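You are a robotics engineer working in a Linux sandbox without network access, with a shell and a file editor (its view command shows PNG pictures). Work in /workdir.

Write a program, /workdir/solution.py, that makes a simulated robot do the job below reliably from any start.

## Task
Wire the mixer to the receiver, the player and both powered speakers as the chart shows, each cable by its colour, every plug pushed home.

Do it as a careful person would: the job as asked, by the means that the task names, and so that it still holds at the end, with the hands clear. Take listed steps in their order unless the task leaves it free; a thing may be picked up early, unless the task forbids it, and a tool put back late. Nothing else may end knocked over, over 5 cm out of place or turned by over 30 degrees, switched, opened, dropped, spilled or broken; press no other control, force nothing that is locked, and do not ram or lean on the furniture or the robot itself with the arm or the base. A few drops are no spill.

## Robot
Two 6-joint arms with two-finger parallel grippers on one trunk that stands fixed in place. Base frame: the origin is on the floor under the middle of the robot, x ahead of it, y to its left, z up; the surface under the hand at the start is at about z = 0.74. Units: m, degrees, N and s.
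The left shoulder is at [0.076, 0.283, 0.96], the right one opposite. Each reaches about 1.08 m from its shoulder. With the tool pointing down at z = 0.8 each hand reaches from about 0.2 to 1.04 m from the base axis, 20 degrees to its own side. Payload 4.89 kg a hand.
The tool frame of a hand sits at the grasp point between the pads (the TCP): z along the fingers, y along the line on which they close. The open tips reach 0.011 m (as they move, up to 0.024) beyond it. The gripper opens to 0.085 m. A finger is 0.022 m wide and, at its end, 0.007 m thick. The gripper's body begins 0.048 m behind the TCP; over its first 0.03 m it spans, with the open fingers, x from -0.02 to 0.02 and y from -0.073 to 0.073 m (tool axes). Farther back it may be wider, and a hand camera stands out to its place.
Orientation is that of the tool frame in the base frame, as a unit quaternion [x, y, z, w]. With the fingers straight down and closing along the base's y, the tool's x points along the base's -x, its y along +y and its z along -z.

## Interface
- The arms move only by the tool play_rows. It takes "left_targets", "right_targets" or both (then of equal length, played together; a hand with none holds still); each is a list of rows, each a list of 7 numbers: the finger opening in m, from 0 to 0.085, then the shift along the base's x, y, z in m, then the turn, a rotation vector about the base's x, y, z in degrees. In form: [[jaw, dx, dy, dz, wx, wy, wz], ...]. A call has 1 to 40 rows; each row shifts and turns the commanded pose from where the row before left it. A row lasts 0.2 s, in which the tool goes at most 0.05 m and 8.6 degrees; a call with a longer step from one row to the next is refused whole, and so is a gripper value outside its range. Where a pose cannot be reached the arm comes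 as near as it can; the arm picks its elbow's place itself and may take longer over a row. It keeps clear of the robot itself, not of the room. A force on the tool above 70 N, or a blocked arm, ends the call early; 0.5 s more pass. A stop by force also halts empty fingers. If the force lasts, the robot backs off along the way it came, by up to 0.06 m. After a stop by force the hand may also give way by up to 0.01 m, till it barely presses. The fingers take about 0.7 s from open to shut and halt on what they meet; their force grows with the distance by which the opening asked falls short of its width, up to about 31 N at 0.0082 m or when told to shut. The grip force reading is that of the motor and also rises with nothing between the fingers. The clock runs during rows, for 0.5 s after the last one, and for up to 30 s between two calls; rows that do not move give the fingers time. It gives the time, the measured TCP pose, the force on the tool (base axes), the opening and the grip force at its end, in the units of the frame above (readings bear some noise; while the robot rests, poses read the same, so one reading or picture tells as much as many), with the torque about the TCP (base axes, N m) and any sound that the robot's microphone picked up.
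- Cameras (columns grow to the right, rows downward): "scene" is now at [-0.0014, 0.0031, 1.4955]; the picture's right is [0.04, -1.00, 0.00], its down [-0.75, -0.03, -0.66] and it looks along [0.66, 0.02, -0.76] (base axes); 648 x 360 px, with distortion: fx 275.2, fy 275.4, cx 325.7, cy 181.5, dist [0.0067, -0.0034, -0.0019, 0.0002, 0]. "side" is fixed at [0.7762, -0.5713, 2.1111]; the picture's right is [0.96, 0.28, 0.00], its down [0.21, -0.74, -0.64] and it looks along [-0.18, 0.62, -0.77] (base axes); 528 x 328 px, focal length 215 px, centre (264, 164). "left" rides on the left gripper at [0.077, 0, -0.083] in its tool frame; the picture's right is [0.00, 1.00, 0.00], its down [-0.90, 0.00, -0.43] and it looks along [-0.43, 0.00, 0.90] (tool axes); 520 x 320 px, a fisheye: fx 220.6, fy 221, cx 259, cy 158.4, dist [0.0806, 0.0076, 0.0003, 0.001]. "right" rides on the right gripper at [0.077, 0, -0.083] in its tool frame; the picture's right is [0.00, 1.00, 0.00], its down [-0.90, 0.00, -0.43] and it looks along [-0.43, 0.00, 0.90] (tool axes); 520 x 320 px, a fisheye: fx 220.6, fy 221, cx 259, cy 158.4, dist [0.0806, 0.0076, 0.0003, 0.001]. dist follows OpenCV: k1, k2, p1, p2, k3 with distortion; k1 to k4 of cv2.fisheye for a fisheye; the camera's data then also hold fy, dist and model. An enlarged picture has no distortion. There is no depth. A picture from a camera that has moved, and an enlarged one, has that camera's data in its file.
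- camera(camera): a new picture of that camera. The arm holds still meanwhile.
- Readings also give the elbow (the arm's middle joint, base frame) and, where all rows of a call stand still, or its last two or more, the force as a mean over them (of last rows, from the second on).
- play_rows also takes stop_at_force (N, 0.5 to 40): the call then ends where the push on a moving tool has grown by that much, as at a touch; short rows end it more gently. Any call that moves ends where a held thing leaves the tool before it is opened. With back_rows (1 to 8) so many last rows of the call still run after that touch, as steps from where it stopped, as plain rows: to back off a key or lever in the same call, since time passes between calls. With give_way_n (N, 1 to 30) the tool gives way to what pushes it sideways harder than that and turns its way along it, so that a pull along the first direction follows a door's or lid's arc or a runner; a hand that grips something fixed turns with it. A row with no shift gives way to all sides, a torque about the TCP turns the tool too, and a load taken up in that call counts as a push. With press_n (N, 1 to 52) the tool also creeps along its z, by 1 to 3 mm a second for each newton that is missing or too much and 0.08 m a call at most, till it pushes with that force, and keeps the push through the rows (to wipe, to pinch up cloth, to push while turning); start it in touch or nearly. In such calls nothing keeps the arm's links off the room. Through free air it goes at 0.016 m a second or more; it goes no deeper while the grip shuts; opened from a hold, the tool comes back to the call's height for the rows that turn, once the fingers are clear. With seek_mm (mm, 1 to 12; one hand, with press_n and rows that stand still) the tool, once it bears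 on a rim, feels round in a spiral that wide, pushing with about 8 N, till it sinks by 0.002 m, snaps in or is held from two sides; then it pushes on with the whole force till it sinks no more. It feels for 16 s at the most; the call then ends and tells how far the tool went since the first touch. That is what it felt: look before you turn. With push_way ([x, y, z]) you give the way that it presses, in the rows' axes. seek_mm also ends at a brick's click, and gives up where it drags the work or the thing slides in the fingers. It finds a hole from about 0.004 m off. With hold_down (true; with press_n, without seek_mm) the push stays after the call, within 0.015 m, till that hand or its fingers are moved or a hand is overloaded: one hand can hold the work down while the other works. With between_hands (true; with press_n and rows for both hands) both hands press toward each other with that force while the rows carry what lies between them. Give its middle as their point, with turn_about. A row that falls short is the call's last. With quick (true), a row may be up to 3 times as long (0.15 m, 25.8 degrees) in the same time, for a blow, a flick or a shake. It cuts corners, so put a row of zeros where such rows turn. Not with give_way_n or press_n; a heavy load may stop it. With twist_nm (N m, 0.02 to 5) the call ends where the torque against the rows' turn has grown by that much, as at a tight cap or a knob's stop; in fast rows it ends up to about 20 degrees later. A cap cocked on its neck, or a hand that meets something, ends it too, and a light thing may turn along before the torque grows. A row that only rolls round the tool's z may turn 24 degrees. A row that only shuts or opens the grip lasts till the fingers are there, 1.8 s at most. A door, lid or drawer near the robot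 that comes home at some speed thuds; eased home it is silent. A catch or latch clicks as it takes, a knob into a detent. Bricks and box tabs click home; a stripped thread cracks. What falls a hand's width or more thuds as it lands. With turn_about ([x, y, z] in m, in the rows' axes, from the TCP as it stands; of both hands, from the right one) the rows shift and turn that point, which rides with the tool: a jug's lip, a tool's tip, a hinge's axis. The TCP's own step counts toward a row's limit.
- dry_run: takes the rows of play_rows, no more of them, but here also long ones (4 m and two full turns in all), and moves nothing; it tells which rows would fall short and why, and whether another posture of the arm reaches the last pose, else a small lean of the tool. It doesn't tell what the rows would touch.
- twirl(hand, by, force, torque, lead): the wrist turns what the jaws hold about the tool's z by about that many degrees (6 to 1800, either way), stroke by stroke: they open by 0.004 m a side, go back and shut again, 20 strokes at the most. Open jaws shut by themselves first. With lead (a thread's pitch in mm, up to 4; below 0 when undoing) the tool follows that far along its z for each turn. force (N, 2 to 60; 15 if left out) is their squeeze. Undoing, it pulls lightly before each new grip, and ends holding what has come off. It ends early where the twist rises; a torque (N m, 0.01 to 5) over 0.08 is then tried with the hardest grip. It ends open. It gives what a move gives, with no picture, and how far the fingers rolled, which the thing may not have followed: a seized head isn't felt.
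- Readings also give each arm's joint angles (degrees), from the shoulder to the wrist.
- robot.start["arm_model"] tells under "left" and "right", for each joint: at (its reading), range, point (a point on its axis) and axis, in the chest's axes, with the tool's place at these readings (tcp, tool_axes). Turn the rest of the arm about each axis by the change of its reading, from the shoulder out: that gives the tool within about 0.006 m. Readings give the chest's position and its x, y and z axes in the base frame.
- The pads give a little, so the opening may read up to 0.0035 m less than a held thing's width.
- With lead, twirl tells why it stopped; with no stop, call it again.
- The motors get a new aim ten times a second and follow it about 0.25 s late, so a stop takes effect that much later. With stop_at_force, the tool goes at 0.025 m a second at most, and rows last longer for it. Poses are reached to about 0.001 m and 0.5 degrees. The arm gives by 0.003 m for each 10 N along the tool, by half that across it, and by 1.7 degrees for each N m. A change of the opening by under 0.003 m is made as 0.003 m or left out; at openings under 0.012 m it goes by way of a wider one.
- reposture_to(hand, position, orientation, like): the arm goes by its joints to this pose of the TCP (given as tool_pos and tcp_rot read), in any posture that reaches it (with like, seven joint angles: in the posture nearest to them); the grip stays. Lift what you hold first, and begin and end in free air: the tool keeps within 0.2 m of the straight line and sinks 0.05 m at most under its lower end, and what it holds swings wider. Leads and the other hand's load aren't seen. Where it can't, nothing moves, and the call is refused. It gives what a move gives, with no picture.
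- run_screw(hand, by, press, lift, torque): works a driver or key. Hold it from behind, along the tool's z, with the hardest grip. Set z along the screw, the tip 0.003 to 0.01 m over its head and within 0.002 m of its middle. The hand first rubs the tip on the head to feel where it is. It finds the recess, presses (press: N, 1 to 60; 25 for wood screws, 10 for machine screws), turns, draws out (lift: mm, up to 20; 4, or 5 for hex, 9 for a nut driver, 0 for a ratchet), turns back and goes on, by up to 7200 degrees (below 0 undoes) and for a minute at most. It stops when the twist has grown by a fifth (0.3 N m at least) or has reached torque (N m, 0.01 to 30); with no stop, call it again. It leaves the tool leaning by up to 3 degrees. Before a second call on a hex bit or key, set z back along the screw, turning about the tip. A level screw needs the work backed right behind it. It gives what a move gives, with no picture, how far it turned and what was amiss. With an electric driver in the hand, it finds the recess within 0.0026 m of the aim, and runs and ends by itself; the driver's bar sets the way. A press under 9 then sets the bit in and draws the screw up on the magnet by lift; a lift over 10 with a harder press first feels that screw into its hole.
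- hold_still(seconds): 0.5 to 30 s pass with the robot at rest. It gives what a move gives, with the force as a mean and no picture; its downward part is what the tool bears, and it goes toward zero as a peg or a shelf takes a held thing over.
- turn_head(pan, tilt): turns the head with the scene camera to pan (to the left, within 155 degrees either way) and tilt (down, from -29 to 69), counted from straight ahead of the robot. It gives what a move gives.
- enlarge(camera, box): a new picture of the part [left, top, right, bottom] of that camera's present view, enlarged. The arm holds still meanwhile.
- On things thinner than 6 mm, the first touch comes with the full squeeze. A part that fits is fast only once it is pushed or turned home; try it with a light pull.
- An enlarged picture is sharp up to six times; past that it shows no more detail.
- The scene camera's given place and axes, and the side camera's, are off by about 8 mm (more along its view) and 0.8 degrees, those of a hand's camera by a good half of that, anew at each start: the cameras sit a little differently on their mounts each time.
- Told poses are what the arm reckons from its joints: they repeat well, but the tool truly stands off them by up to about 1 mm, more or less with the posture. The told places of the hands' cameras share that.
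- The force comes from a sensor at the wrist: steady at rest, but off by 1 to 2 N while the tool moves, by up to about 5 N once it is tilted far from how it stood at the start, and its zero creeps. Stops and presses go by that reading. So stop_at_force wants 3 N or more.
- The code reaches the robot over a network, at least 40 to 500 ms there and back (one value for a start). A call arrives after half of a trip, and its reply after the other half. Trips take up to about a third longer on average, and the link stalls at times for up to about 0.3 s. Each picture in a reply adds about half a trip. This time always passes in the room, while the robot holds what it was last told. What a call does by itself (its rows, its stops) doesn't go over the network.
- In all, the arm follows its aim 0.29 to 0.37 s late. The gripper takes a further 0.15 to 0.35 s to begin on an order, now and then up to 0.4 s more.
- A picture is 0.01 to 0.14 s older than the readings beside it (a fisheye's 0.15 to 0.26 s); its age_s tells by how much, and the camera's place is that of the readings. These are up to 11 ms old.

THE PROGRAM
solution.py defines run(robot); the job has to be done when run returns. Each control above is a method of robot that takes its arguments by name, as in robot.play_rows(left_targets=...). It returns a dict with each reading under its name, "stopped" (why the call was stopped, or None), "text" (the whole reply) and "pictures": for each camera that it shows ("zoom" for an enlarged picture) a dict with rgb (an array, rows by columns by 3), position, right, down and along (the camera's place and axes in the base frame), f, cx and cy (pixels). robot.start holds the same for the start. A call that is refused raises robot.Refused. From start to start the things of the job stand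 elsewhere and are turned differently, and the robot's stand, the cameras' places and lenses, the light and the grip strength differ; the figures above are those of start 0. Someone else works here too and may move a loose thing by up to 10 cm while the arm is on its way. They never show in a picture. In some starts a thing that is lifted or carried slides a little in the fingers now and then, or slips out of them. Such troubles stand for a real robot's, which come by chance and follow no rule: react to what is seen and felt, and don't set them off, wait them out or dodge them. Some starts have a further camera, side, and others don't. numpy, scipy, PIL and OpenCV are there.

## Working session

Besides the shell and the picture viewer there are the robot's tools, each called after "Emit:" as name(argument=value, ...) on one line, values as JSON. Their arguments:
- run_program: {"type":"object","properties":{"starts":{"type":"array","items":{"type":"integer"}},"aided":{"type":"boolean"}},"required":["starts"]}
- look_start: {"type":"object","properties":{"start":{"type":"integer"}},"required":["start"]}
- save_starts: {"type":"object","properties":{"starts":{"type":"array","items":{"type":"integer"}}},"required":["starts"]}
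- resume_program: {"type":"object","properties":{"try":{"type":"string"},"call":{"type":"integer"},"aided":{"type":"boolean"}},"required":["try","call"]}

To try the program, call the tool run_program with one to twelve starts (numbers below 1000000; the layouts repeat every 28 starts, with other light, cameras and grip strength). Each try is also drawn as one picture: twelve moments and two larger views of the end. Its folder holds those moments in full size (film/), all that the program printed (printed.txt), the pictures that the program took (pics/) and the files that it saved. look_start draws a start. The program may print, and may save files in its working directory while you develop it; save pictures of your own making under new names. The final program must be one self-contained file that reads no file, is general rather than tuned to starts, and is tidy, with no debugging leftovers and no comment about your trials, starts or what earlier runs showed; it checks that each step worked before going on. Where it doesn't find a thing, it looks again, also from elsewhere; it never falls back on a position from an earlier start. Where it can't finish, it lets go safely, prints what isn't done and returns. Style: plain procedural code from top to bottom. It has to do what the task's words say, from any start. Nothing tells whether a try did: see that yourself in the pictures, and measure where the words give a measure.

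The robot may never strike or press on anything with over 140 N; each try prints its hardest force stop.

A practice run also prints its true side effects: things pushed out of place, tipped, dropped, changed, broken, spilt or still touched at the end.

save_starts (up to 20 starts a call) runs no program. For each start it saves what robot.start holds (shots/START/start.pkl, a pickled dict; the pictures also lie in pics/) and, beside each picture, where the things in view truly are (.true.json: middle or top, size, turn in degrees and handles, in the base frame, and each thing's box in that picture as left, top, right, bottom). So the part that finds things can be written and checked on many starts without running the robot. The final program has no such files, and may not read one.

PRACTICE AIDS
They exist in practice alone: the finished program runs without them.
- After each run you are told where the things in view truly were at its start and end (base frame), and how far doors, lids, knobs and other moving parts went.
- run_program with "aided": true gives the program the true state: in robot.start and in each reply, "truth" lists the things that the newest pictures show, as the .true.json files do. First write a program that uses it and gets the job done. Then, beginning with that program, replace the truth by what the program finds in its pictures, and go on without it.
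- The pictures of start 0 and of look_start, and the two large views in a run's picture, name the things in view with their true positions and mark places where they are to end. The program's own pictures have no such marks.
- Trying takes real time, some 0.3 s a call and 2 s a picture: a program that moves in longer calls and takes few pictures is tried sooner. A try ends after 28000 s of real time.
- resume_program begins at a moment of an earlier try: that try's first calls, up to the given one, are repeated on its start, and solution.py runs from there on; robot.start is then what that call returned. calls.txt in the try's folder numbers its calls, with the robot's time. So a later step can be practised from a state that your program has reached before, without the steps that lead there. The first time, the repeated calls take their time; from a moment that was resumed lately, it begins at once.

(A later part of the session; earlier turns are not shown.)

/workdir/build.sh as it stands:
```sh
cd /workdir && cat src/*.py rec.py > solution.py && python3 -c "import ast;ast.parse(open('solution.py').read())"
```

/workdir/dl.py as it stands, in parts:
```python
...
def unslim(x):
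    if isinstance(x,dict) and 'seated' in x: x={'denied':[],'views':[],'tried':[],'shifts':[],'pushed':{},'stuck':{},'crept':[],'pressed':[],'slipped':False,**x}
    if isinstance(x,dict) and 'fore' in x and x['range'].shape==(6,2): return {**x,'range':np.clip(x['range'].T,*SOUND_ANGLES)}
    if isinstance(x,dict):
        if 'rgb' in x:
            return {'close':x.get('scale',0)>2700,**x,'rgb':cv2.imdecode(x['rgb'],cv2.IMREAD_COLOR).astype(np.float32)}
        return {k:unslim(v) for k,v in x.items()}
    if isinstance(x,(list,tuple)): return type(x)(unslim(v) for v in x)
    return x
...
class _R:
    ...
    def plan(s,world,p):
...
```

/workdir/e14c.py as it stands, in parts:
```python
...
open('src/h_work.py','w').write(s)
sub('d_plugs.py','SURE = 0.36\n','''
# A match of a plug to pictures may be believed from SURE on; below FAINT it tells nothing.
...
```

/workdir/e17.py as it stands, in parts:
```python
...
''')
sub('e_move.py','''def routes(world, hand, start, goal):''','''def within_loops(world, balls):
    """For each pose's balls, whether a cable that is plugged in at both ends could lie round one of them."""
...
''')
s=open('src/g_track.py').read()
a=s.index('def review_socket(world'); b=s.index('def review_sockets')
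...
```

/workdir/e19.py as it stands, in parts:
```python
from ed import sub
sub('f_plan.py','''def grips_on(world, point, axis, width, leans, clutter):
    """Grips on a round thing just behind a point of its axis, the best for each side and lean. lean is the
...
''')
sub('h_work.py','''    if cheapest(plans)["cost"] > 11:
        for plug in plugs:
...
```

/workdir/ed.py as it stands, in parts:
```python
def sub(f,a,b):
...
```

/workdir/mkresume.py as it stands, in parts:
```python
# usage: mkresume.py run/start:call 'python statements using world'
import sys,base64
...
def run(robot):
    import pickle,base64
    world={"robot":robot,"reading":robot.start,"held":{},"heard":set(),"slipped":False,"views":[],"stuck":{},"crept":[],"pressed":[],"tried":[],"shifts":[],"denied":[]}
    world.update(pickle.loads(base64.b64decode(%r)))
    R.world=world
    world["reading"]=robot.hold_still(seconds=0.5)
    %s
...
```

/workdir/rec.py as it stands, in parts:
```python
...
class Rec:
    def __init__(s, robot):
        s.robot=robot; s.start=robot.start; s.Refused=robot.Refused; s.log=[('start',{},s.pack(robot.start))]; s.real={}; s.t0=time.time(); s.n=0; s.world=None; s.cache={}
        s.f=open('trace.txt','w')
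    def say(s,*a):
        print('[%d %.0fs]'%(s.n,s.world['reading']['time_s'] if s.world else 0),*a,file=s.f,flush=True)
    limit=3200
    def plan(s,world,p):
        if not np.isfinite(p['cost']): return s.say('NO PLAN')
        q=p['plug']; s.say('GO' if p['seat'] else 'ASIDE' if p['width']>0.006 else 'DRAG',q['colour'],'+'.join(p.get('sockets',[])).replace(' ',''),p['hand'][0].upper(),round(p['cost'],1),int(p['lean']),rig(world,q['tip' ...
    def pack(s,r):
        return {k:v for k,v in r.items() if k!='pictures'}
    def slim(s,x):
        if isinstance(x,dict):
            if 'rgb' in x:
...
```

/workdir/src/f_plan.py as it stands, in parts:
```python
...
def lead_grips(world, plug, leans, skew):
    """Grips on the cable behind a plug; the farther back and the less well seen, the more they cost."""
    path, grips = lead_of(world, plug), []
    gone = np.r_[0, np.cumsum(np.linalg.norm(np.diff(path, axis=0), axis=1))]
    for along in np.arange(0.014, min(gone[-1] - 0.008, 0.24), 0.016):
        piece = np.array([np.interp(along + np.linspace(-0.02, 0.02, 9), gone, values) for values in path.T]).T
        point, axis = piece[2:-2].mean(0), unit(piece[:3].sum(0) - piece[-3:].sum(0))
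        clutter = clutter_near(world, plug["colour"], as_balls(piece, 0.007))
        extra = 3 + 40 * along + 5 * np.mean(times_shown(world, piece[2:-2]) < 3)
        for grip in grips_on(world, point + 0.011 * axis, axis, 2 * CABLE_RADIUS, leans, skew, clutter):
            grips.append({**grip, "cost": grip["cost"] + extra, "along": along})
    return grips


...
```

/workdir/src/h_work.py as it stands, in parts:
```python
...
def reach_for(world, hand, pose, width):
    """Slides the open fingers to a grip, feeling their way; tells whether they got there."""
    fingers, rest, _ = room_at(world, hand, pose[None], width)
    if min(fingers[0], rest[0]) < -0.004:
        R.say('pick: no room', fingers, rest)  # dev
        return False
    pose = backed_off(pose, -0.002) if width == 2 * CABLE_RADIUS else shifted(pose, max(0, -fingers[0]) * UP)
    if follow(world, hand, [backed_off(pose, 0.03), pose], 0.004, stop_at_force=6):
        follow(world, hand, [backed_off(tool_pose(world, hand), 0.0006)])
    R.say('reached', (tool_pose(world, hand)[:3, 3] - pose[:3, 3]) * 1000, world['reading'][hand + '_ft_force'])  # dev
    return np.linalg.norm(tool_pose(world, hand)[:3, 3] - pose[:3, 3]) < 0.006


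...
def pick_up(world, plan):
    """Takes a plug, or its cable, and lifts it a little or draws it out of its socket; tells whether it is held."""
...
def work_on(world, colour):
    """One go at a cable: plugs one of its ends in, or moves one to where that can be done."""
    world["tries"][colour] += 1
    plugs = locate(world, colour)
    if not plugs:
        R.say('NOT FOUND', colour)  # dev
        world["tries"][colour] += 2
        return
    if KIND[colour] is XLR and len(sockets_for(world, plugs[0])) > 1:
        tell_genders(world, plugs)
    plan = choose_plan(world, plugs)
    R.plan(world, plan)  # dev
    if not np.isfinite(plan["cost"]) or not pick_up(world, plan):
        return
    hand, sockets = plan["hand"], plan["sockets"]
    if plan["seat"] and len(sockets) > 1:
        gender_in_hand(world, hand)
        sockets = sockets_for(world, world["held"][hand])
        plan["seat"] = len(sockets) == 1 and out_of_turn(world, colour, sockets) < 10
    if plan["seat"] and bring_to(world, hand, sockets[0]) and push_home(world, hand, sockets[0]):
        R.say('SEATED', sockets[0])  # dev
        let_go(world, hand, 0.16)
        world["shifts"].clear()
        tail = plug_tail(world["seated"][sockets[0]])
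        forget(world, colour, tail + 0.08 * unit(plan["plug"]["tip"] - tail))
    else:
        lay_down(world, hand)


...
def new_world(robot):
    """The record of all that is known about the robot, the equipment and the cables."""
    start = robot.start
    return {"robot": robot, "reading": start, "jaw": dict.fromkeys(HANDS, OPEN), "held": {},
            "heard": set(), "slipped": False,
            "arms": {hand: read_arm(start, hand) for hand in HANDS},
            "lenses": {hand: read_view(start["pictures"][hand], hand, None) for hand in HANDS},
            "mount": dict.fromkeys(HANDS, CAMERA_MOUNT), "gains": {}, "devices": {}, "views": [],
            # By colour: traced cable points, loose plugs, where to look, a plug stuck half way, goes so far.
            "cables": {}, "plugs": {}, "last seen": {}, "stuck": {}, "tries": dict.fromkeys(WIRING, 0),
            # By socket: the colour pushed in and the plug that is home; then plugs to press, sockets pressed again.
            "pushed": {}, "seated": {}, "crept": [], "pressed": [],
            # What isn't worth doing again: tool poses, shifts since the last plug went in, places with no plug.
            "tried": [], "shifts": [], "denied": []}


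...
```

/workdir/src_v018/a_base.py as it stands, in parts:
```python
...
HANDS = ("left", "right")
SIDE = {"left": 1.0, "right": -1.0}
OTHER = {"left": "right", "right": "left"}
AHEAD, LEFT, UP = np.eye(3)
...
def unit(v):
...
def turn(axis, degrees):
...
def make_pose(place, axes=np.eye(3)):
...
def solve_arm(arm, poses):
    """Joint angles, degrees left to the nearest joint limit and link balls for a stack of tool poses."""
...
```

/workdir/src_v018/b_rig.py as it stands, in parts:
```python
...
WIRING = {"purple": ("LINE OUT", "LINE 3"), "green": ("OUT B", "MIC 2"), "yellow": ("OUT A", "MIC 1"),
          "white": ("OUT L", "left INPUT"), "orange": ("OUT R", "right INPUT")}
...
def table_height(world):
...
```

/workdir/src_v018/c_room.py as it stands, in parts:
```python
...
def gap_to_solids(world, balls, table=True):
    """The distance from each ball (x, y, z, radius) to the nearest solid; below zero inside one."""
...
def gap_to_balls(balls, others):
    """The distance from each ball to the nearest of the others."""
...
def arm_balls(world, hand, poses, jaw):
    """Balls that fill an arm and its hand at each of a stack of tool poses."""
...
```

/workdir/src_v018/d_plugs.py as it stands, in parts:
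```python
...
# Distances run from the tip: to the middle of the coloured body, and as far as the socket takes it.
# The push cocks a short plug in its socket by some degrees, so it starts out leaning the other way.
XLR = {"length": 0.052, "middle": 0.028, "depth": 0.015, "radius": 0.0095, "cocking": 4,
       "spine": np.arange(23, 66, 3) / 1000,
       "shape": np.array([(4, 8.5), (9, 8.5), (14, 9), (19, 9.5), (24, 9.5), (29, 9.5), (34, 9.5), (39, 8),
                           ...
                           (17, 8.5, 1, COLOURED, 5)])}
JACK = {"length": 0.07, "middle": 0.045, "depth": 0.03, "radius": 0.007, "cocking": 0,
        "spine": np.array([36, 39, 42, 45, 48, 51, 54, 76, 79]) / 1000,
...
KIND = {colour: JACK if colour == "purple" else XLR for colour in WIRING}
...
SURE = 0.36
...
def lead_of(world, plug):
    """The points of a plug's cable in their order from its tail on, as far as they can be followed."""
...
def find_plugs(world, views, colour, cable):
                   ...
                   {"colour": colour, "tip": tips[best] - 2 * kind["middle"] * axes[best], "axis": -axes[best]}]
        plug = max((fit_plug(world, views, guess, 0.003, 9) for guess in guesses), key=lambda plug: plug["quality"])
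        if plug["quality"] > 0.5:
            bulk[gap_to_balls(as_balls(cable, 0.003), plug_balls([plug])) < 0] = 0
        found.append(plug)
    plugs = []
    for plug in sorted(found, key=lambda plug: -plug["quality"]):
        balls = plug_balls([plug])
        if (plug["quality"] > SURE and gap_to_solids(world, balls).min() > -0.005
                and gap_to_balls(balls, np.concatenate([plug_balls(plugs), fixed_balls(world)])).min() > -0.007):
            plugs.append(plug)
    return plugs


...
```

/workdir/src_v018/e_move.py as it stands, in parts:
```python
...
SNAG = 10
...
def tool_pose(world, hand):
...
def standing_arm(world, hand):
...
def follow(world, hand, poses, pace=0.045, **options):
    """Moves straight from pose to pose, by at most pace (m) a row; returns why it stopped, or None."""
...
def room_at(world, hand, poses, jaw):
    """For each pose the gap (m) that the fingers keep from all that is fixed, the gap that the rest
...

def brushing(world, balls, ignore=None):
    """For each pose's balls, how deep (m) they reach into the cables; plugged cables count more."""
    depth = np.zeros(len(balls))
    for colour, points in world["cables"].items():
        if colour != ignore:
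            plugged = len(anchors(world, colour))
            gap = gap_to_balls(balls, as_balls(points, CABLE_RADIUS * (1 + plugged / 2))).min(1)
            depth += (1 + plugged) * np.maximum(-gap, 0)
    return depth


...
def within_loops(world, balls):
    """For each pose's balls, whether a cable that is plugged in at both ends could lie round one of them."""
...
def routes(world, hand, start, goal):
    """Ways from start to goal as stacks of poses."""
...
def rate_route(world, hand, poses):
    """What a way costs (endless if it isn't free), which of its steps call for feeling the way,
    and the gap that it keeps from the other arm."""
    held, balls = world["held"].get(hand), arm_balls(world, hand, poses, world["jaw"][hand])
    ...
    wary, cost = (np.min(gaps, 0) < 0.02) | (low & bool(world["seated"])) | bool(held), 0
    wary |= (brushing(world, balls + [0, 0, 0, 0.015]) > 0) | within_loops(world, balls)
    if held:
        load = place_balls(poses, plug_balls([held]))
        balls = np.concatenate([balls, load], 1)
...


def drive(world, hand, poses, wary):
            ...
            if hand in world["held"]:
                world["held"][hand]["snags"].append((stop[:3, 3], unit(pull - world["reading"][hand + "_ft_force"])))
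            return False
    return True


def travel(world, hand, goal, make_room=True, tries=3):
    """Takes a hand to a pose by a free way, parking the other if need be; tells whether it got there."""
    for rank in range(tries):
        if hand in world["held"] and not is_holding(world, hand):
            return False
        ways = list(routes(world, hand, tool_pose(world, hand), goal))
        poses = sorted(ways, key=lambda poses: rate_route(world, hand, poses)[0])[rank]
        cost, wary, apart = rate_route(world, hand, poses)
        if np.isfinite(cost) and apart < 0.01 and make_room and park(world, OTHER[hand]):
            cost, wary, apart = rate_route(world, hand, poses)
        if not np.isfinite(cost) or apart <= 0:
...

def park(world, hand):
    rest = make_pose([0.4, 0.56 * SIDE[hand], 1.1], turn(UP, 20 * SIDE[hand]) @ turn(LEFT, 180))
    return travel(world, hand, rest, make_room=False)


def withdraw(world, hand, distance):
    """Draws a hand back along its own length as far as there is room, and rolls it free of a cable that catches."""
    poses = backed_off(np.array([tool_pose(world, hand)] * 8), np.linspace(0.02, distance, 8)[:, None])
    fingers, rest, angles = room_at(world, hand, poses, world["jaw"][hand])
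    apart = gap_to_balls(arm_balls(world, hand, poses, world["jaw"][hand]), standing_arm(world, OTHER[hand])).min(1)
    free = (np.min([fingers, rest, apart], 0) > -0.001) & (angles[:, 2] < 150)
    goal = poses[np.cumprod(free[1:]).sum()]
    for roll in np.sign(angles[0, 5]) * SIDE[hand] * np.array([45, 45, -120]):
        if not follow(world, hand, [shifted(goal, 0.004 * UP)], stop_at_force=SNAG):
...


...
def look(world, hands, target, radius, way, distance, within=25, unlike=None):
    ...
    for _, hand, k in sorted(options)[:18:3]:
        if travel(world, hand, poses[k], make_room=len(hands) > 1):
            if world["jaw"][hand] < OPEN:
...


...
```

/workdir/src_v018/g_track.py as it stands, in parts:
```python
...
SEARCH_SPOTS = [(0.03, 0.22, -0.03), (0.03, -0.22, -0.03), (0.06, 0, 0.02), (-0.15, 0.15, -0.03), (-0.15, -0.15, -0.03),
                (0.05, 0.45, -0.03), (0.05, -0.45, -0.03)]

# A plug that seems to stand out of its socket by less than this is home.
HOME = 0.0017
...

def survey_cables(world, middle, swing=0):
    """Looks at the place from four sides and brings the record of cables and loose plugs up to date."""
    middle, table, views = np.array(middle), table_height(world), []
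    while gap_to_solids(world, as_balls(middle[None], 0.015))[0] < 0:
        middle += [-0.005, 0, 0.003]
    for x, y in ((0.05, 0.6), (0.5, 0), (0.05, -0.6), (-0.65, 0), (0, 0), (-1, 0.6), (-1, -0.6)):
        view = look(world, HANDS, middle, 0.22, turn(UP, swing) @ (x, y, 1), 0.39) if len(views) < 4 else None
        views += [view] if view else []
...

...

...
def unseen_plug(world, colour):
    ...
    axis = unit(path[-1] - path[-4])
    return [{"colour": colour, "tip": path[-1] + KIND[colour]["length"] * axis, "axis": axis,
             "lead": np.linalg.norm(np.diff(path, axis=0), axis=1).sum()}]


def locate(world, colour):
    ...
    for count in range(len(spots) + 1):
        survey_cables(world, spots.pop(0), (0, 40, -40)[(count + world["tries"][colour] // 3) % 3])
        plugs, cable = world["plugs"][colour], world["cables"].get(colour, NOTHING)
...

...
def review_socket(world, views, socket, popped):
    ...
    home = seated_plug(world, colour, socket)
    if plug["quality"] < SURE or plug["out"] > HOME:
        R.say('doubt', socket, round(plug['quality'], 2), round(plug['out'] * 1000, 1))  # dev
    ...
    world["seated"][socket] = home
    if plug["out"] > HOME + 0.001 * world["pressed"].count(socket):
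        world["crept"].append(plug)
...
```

```bash
cd /workdir && cat > e20.py <<'EOF'
from ed import sub
# 1. retrace
sub('e_move.py','''    wary |= (brushing(world, balls + [0, 0, 0, 0.015]) > 0) | within_loops(world, balls)
''','''    wary |= (brushing(world, balls + [0, 0, 0, 0.015]) > 0) | within_loops(world, balls) | bool(world["trail"][hand])
''')
sub('e_move.py','''                world["held"][hand]["snags"].append((stop[:3, 3], unit(pull - world["reading"][hand + "_ft_force"])))
            return False
    return True
''','''                world["held"][hand]["snags"].append((stop[:3, 3], unit(pull - world["reading"][hand + "_ft_force"])))
            world["trail"][hand].extend(poses[:max(here - 1, 1)])
            return False
    world["trail"][hand].extend(poses)
    return True


def work_free(world, hand):
    """Gets an empty hand out of a cable that has caught it by going back the way that it came."""
    poses = np.array(world["trail"][hand][::-1])
    poses = poses[:np.cumprod(is_free(world, hand, poses)).sum()]
    if not len(poses) or follow(world, hand, poses, stop_at_force=SNAG):
        withdraw(world, hand, 0.16)
    world["trail"][hand] = [tool_pose(world, hand)]
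''')
sub('e_move.py','''            return False
        ways = list(routes(world, hand, tool_pose(world, hand), goal))
''','''            return False
        if rank == 2 and hand not in world["held"]:
            work_free(world, hand)
            rank = 0
        ways = list(routes(world, hand, tool_pose(world, hand), goal))
''')
sub('e_move.py','''def park(world, hand):
    rest = make_pose([0.4, 0.56 * SIDE[hand], 1.1], turn(UP, 20 * SIDE[hand]) @ turn(LEFT, 180))
    return travel(world, hand, rest, make_room=False)
''','''def travel_out(world, hand, goal, make_room):
    """Takes a hand to a pose in the open, where no cable can still hang on it; tells whether it got there."""
    arrived = travel(world, hand, goal, make_room)
    if arrived:
        world["trail"][hand] = []
    return arrived


def park(world, hand):
    rest = make_pose([0.4, 0.56 * SIDE[hand], 1.1], turn(UP, 20 * SIDE[hand]) @ turn(LEFT, 180))
    return travel_out(world, hand, rest, make_room=False)
''')
sub('e_move.py','''        if travel(world, hand, poses[k], make_room=len(hands) > 1):''','''        if travel_out(world, hand, poses[k], make_room=len(hands) > 1):''')
sub('e_move.py','''    fingers, rest, angles = room_at(world, hand, poses, world["jaw"][hand])
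    apart = gap_to_balls(arm_balls(world, hand, poses, world["jaw"][hand]), standing_arm(world, OTHER[hand])).min(1)
    free = (np.min([fingers, rest, apart], 0) > -0.001) & (angles[:, 2] < 150)
    goal = poses[np.cumprod(free[1:]).sum()]
''','''    angles = solve_arm(world["arms"][hand], poses)[0]
    goal = poses[np.cumprod((is_free(world, hand, poses) & (angles[:, 2] < 150))[1:]).sum()]
''')
sub('e_move.py','''def brushing(world, balls, ignore=None):''','''def is_free(world, hand, poses):
    """For each pose, whether the hand can take it without meeting the other arm or anything fixed."""
    fingers, rest, _ = room_at(world, hand, poses, world["jaw"][hand])
    apart = gap_to_balls(arm_balls(world, hand, poses, world["jaw"][hand]), standing_arm(world, OTHER[hand])).min(1)
    return np.min([fingers, rest, apart], 0) > -0.001


def brushing(world, balls, ignore=None):''')
sub('h_work.py','''            "heard": set(), "slipped": False,
''','''            "heard": set(), "slipped": False,
            # By hand: the poses that it has passed since it was last in the open.
            "trail": {hand: [] for hand in HANDS},
''')
# 2. path of the unseen plug
sub('g_track.py','''"tip": path[-1] + KIND[colour]["length"] * axis, "axis": axis,
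''','''"tip": path[-1] + KIND[colour]["length"] * axis, "axis": axis, "path": path[::-1],
''')
sub('f_plan.py','''    path, grips = lead_of(world, plug), []
''','''    path, grips = plug["path"] if "path" in plug else lead_of(world, plug), []
''')
# 3.
sub('d_plugs.py','gap_to_solids(world, balls).min() > -0.005','gap_to_solids(world, balls).min() > -0.011')
# 4. fruitless goes
sub('g_track.py','''def survey_cables(world, middle, swing=0):
    """Looks at the place from four sides and brings the record of cables and loose plugs up to date."""
    middle, table, views = np.array(middle), table_height(world), []
''','''def survey_cables(world, middle, variant=0):
    """Looks at the place from four sides, other ones for each variant, and brings the record of cables
    and loose plugs up to date."""
    middle, table, views = np.array(middle), table_height(world), []
    swing, height = VIEW_VARIANTS[variant % len(VIEW_VARIANTS)]
''')
sub('g_track.py','''turn(UP, swing) @ (x, y, 1), 0.39)''','''turn(UP, swing) @ (x, y, height), 0.39)''')
sub('g_track.py','''                (0.05, 0.45, -0.03), (0.05, -0.45, -0.03)]
''','''                (0.05, 0.45, -0.03), (0.05, -0.45, -0.03)]
VIEW_VARIANTS = [(0, 1), (40, 1), (-40, 1), (15, 0.7), (-20, 1.4), (-55, 0.75), (60, 1.2)]
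''')
sub('g_track.py','''(0, 40, -40)[(count + world["tries"][colour] // 3) % 3])''','''count + max(world["fruitless"][colour] - 2, 0))''')
sub('h_work.py','''    world["tries"][colour] += 1
    plugs = locate''','''    world["tries"][colour] += 1
    world["fruitless"][colour] += 1
    plugs = locate''')
sub('h_work.py','''    if not np.isfinite(plan["cost"]) or not pick_up(world, plan):
        return
    hand, sockets''','''    if plan["cost"] > 22 + 4 * world["fruitless"][colour] or not pick_up(world, plan):
        return
    hand, sockets''')
sub('h_work.py','''        world["shifts"].clear()
''','''        world["shifts"], world["fruitless"][colour] = [], 0
''')
sub('h_work.py','''    """One go at a cable: plugs one of its ends in, or moves one to where that can be done."""''','''    """One go at a cable: plugs one of its ends in, or moves one to where that can be done.
    An awkward plan has to wait until looks from other sides have shown no better one."""''')
sub('h_work.py','''            # By colour: traced cable points, loose plugs, where to look, a plug stuck half way, goes so far.
            "cables": {}, "plugs": {}, "last seen": {}, "stuck": {}, "tries": dict.fromkeys(WIRING, 0),
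''','''            # By colour: traced cable points, loose plugs, where to look, a plug stuck half way,
            # the goes at it so far and those since one of its plugs went in.
            "cables": {}, "plugs": {}, "last seen": {}, "stuck": {},
            "tries": dict.fromkeys(WIRING, 0), "fruitless": dict.fromkeys(WIRING, 0),
''')
# 5. creep
sub('d_plugs.py','''# The push cocks a short plug in its socket by some degrees, so it starts out leaning the other way.
''','''# The push cocks a short plug in its socket by some degrees, so it starts out leaning the other way.
# A plug that is home is pressed again where it seems to have come out by more than its creep.
''')
sub('d_plugs.py','"cocking": 4,','"cocking": 4, "creep": 0.0016,')
sub('d_plugs.py','"cocking": 0,','"cocking": 0, "creep": 0.0011,')
sub('g_track.py','''    if plug["quality"] < SURE or plug["out"] > HOME:''','''    if plug["quality"] < SURE or plug["out"] > KIND[colour]["creep"]:''')
sub('g_track.py','''    if plug["out"] > HOME + 0.001 * world''','''    if plug["out"] > KIND[colour]["creep"] + 0.001 * world''')
sub('dl.py',"{'denied':[],","{'trail':{'left':[],'right':[]},'fruitless':dict.fromkeys(WIRING,0),'denied':[],")
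sub('mkresume.py','"denied":[]}','"denied":[],"trail":{"left":[],"right":[]},"fruitless":dict.fromkeys(WIRING,0)}')
EOF
python3 e20.py && sh build.sh && cat src/*.py | grep -v '# dev$' | awk 'length>120' ; (timeout 500 python3 fake.py 2>&1 | tail -25 | cut -c1-160) 
```

```text
[422 104] direct inf
DRAG green OUTB+MIC2 L 16.5 -114 [ 0.119  0.116 -0.037] [-0.5 -0.9  0.1] [ 0.11  0.39 -0.91] 0.024
[464 115] laid [ 0.014  0.212 -0.034] [ 0.17 -0.98  0.07] True
[510 131] face green [ 0.12   0.116 -0.04 ] True None
[517 131] face green [ 0.157  0.095 -0.04 ] True None
[517 132] direct 16.3
GO green OUTB+MIC2 L 16.3 66 [ 0.12   0.116 -0.04 ] [-0.5 -0.9  0. ] [ 0.01 -0.47 -0.88] 0.025
[556 135] face green [0.03 0.2  0.05] True None
[559 135] face green [0.03 0.2  0.05] True None
[584 136] laid [ 0.004  0.362 -0.038] [-0.17 -0.98 -0.  ] True
[632 152] face green [ 0.12   0.115 -0.04 ] True None
[639 153] face green [ 0.157  0.095 -0.037] True None
[639 153] direct 20.3
DRAG green OUTB+MIC2 L 19.3 114 [ 0.12   0.115 -0.04 ] [-0.5 -0.9  0. ] [-0.04  0.21 -0.98] 0.024
[679 164] laid [-0.025  0.212 -0.037] [-0.17 -0.98  0.  ] True
[707 181] face green [ 0.119  0.116 -0.037] True None
[709 182] face green [ 0.155  0.096 -0.035] True None
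[709 182] direct inf
ASIDE green OUTB+MIC2 L 18.6 90 [ 0.119  0.116 -0.037] [-0.5 -0.9  0.1] [-0.04 -0.06 -1.  ] 0.032
[737 192] laid [ 0.121  0.192 -0.037] [ 0.77 -0.64 -0.  ] True
[775 193] doubt LINE 3 0.02 10.9
[801 196] review LINE 3 0.01 10.9
[825 207] lies loose
[825 208] doubt LINE OUT 0.0 32.0
[836 210] review LINE OUT 0.0 32.0
```

```bash
cd /workdir && sed -i 's/limit=3200/limit=5000/' rec.py && sh build.sh && cp -r src src_v019
```

```text
(no output)
```

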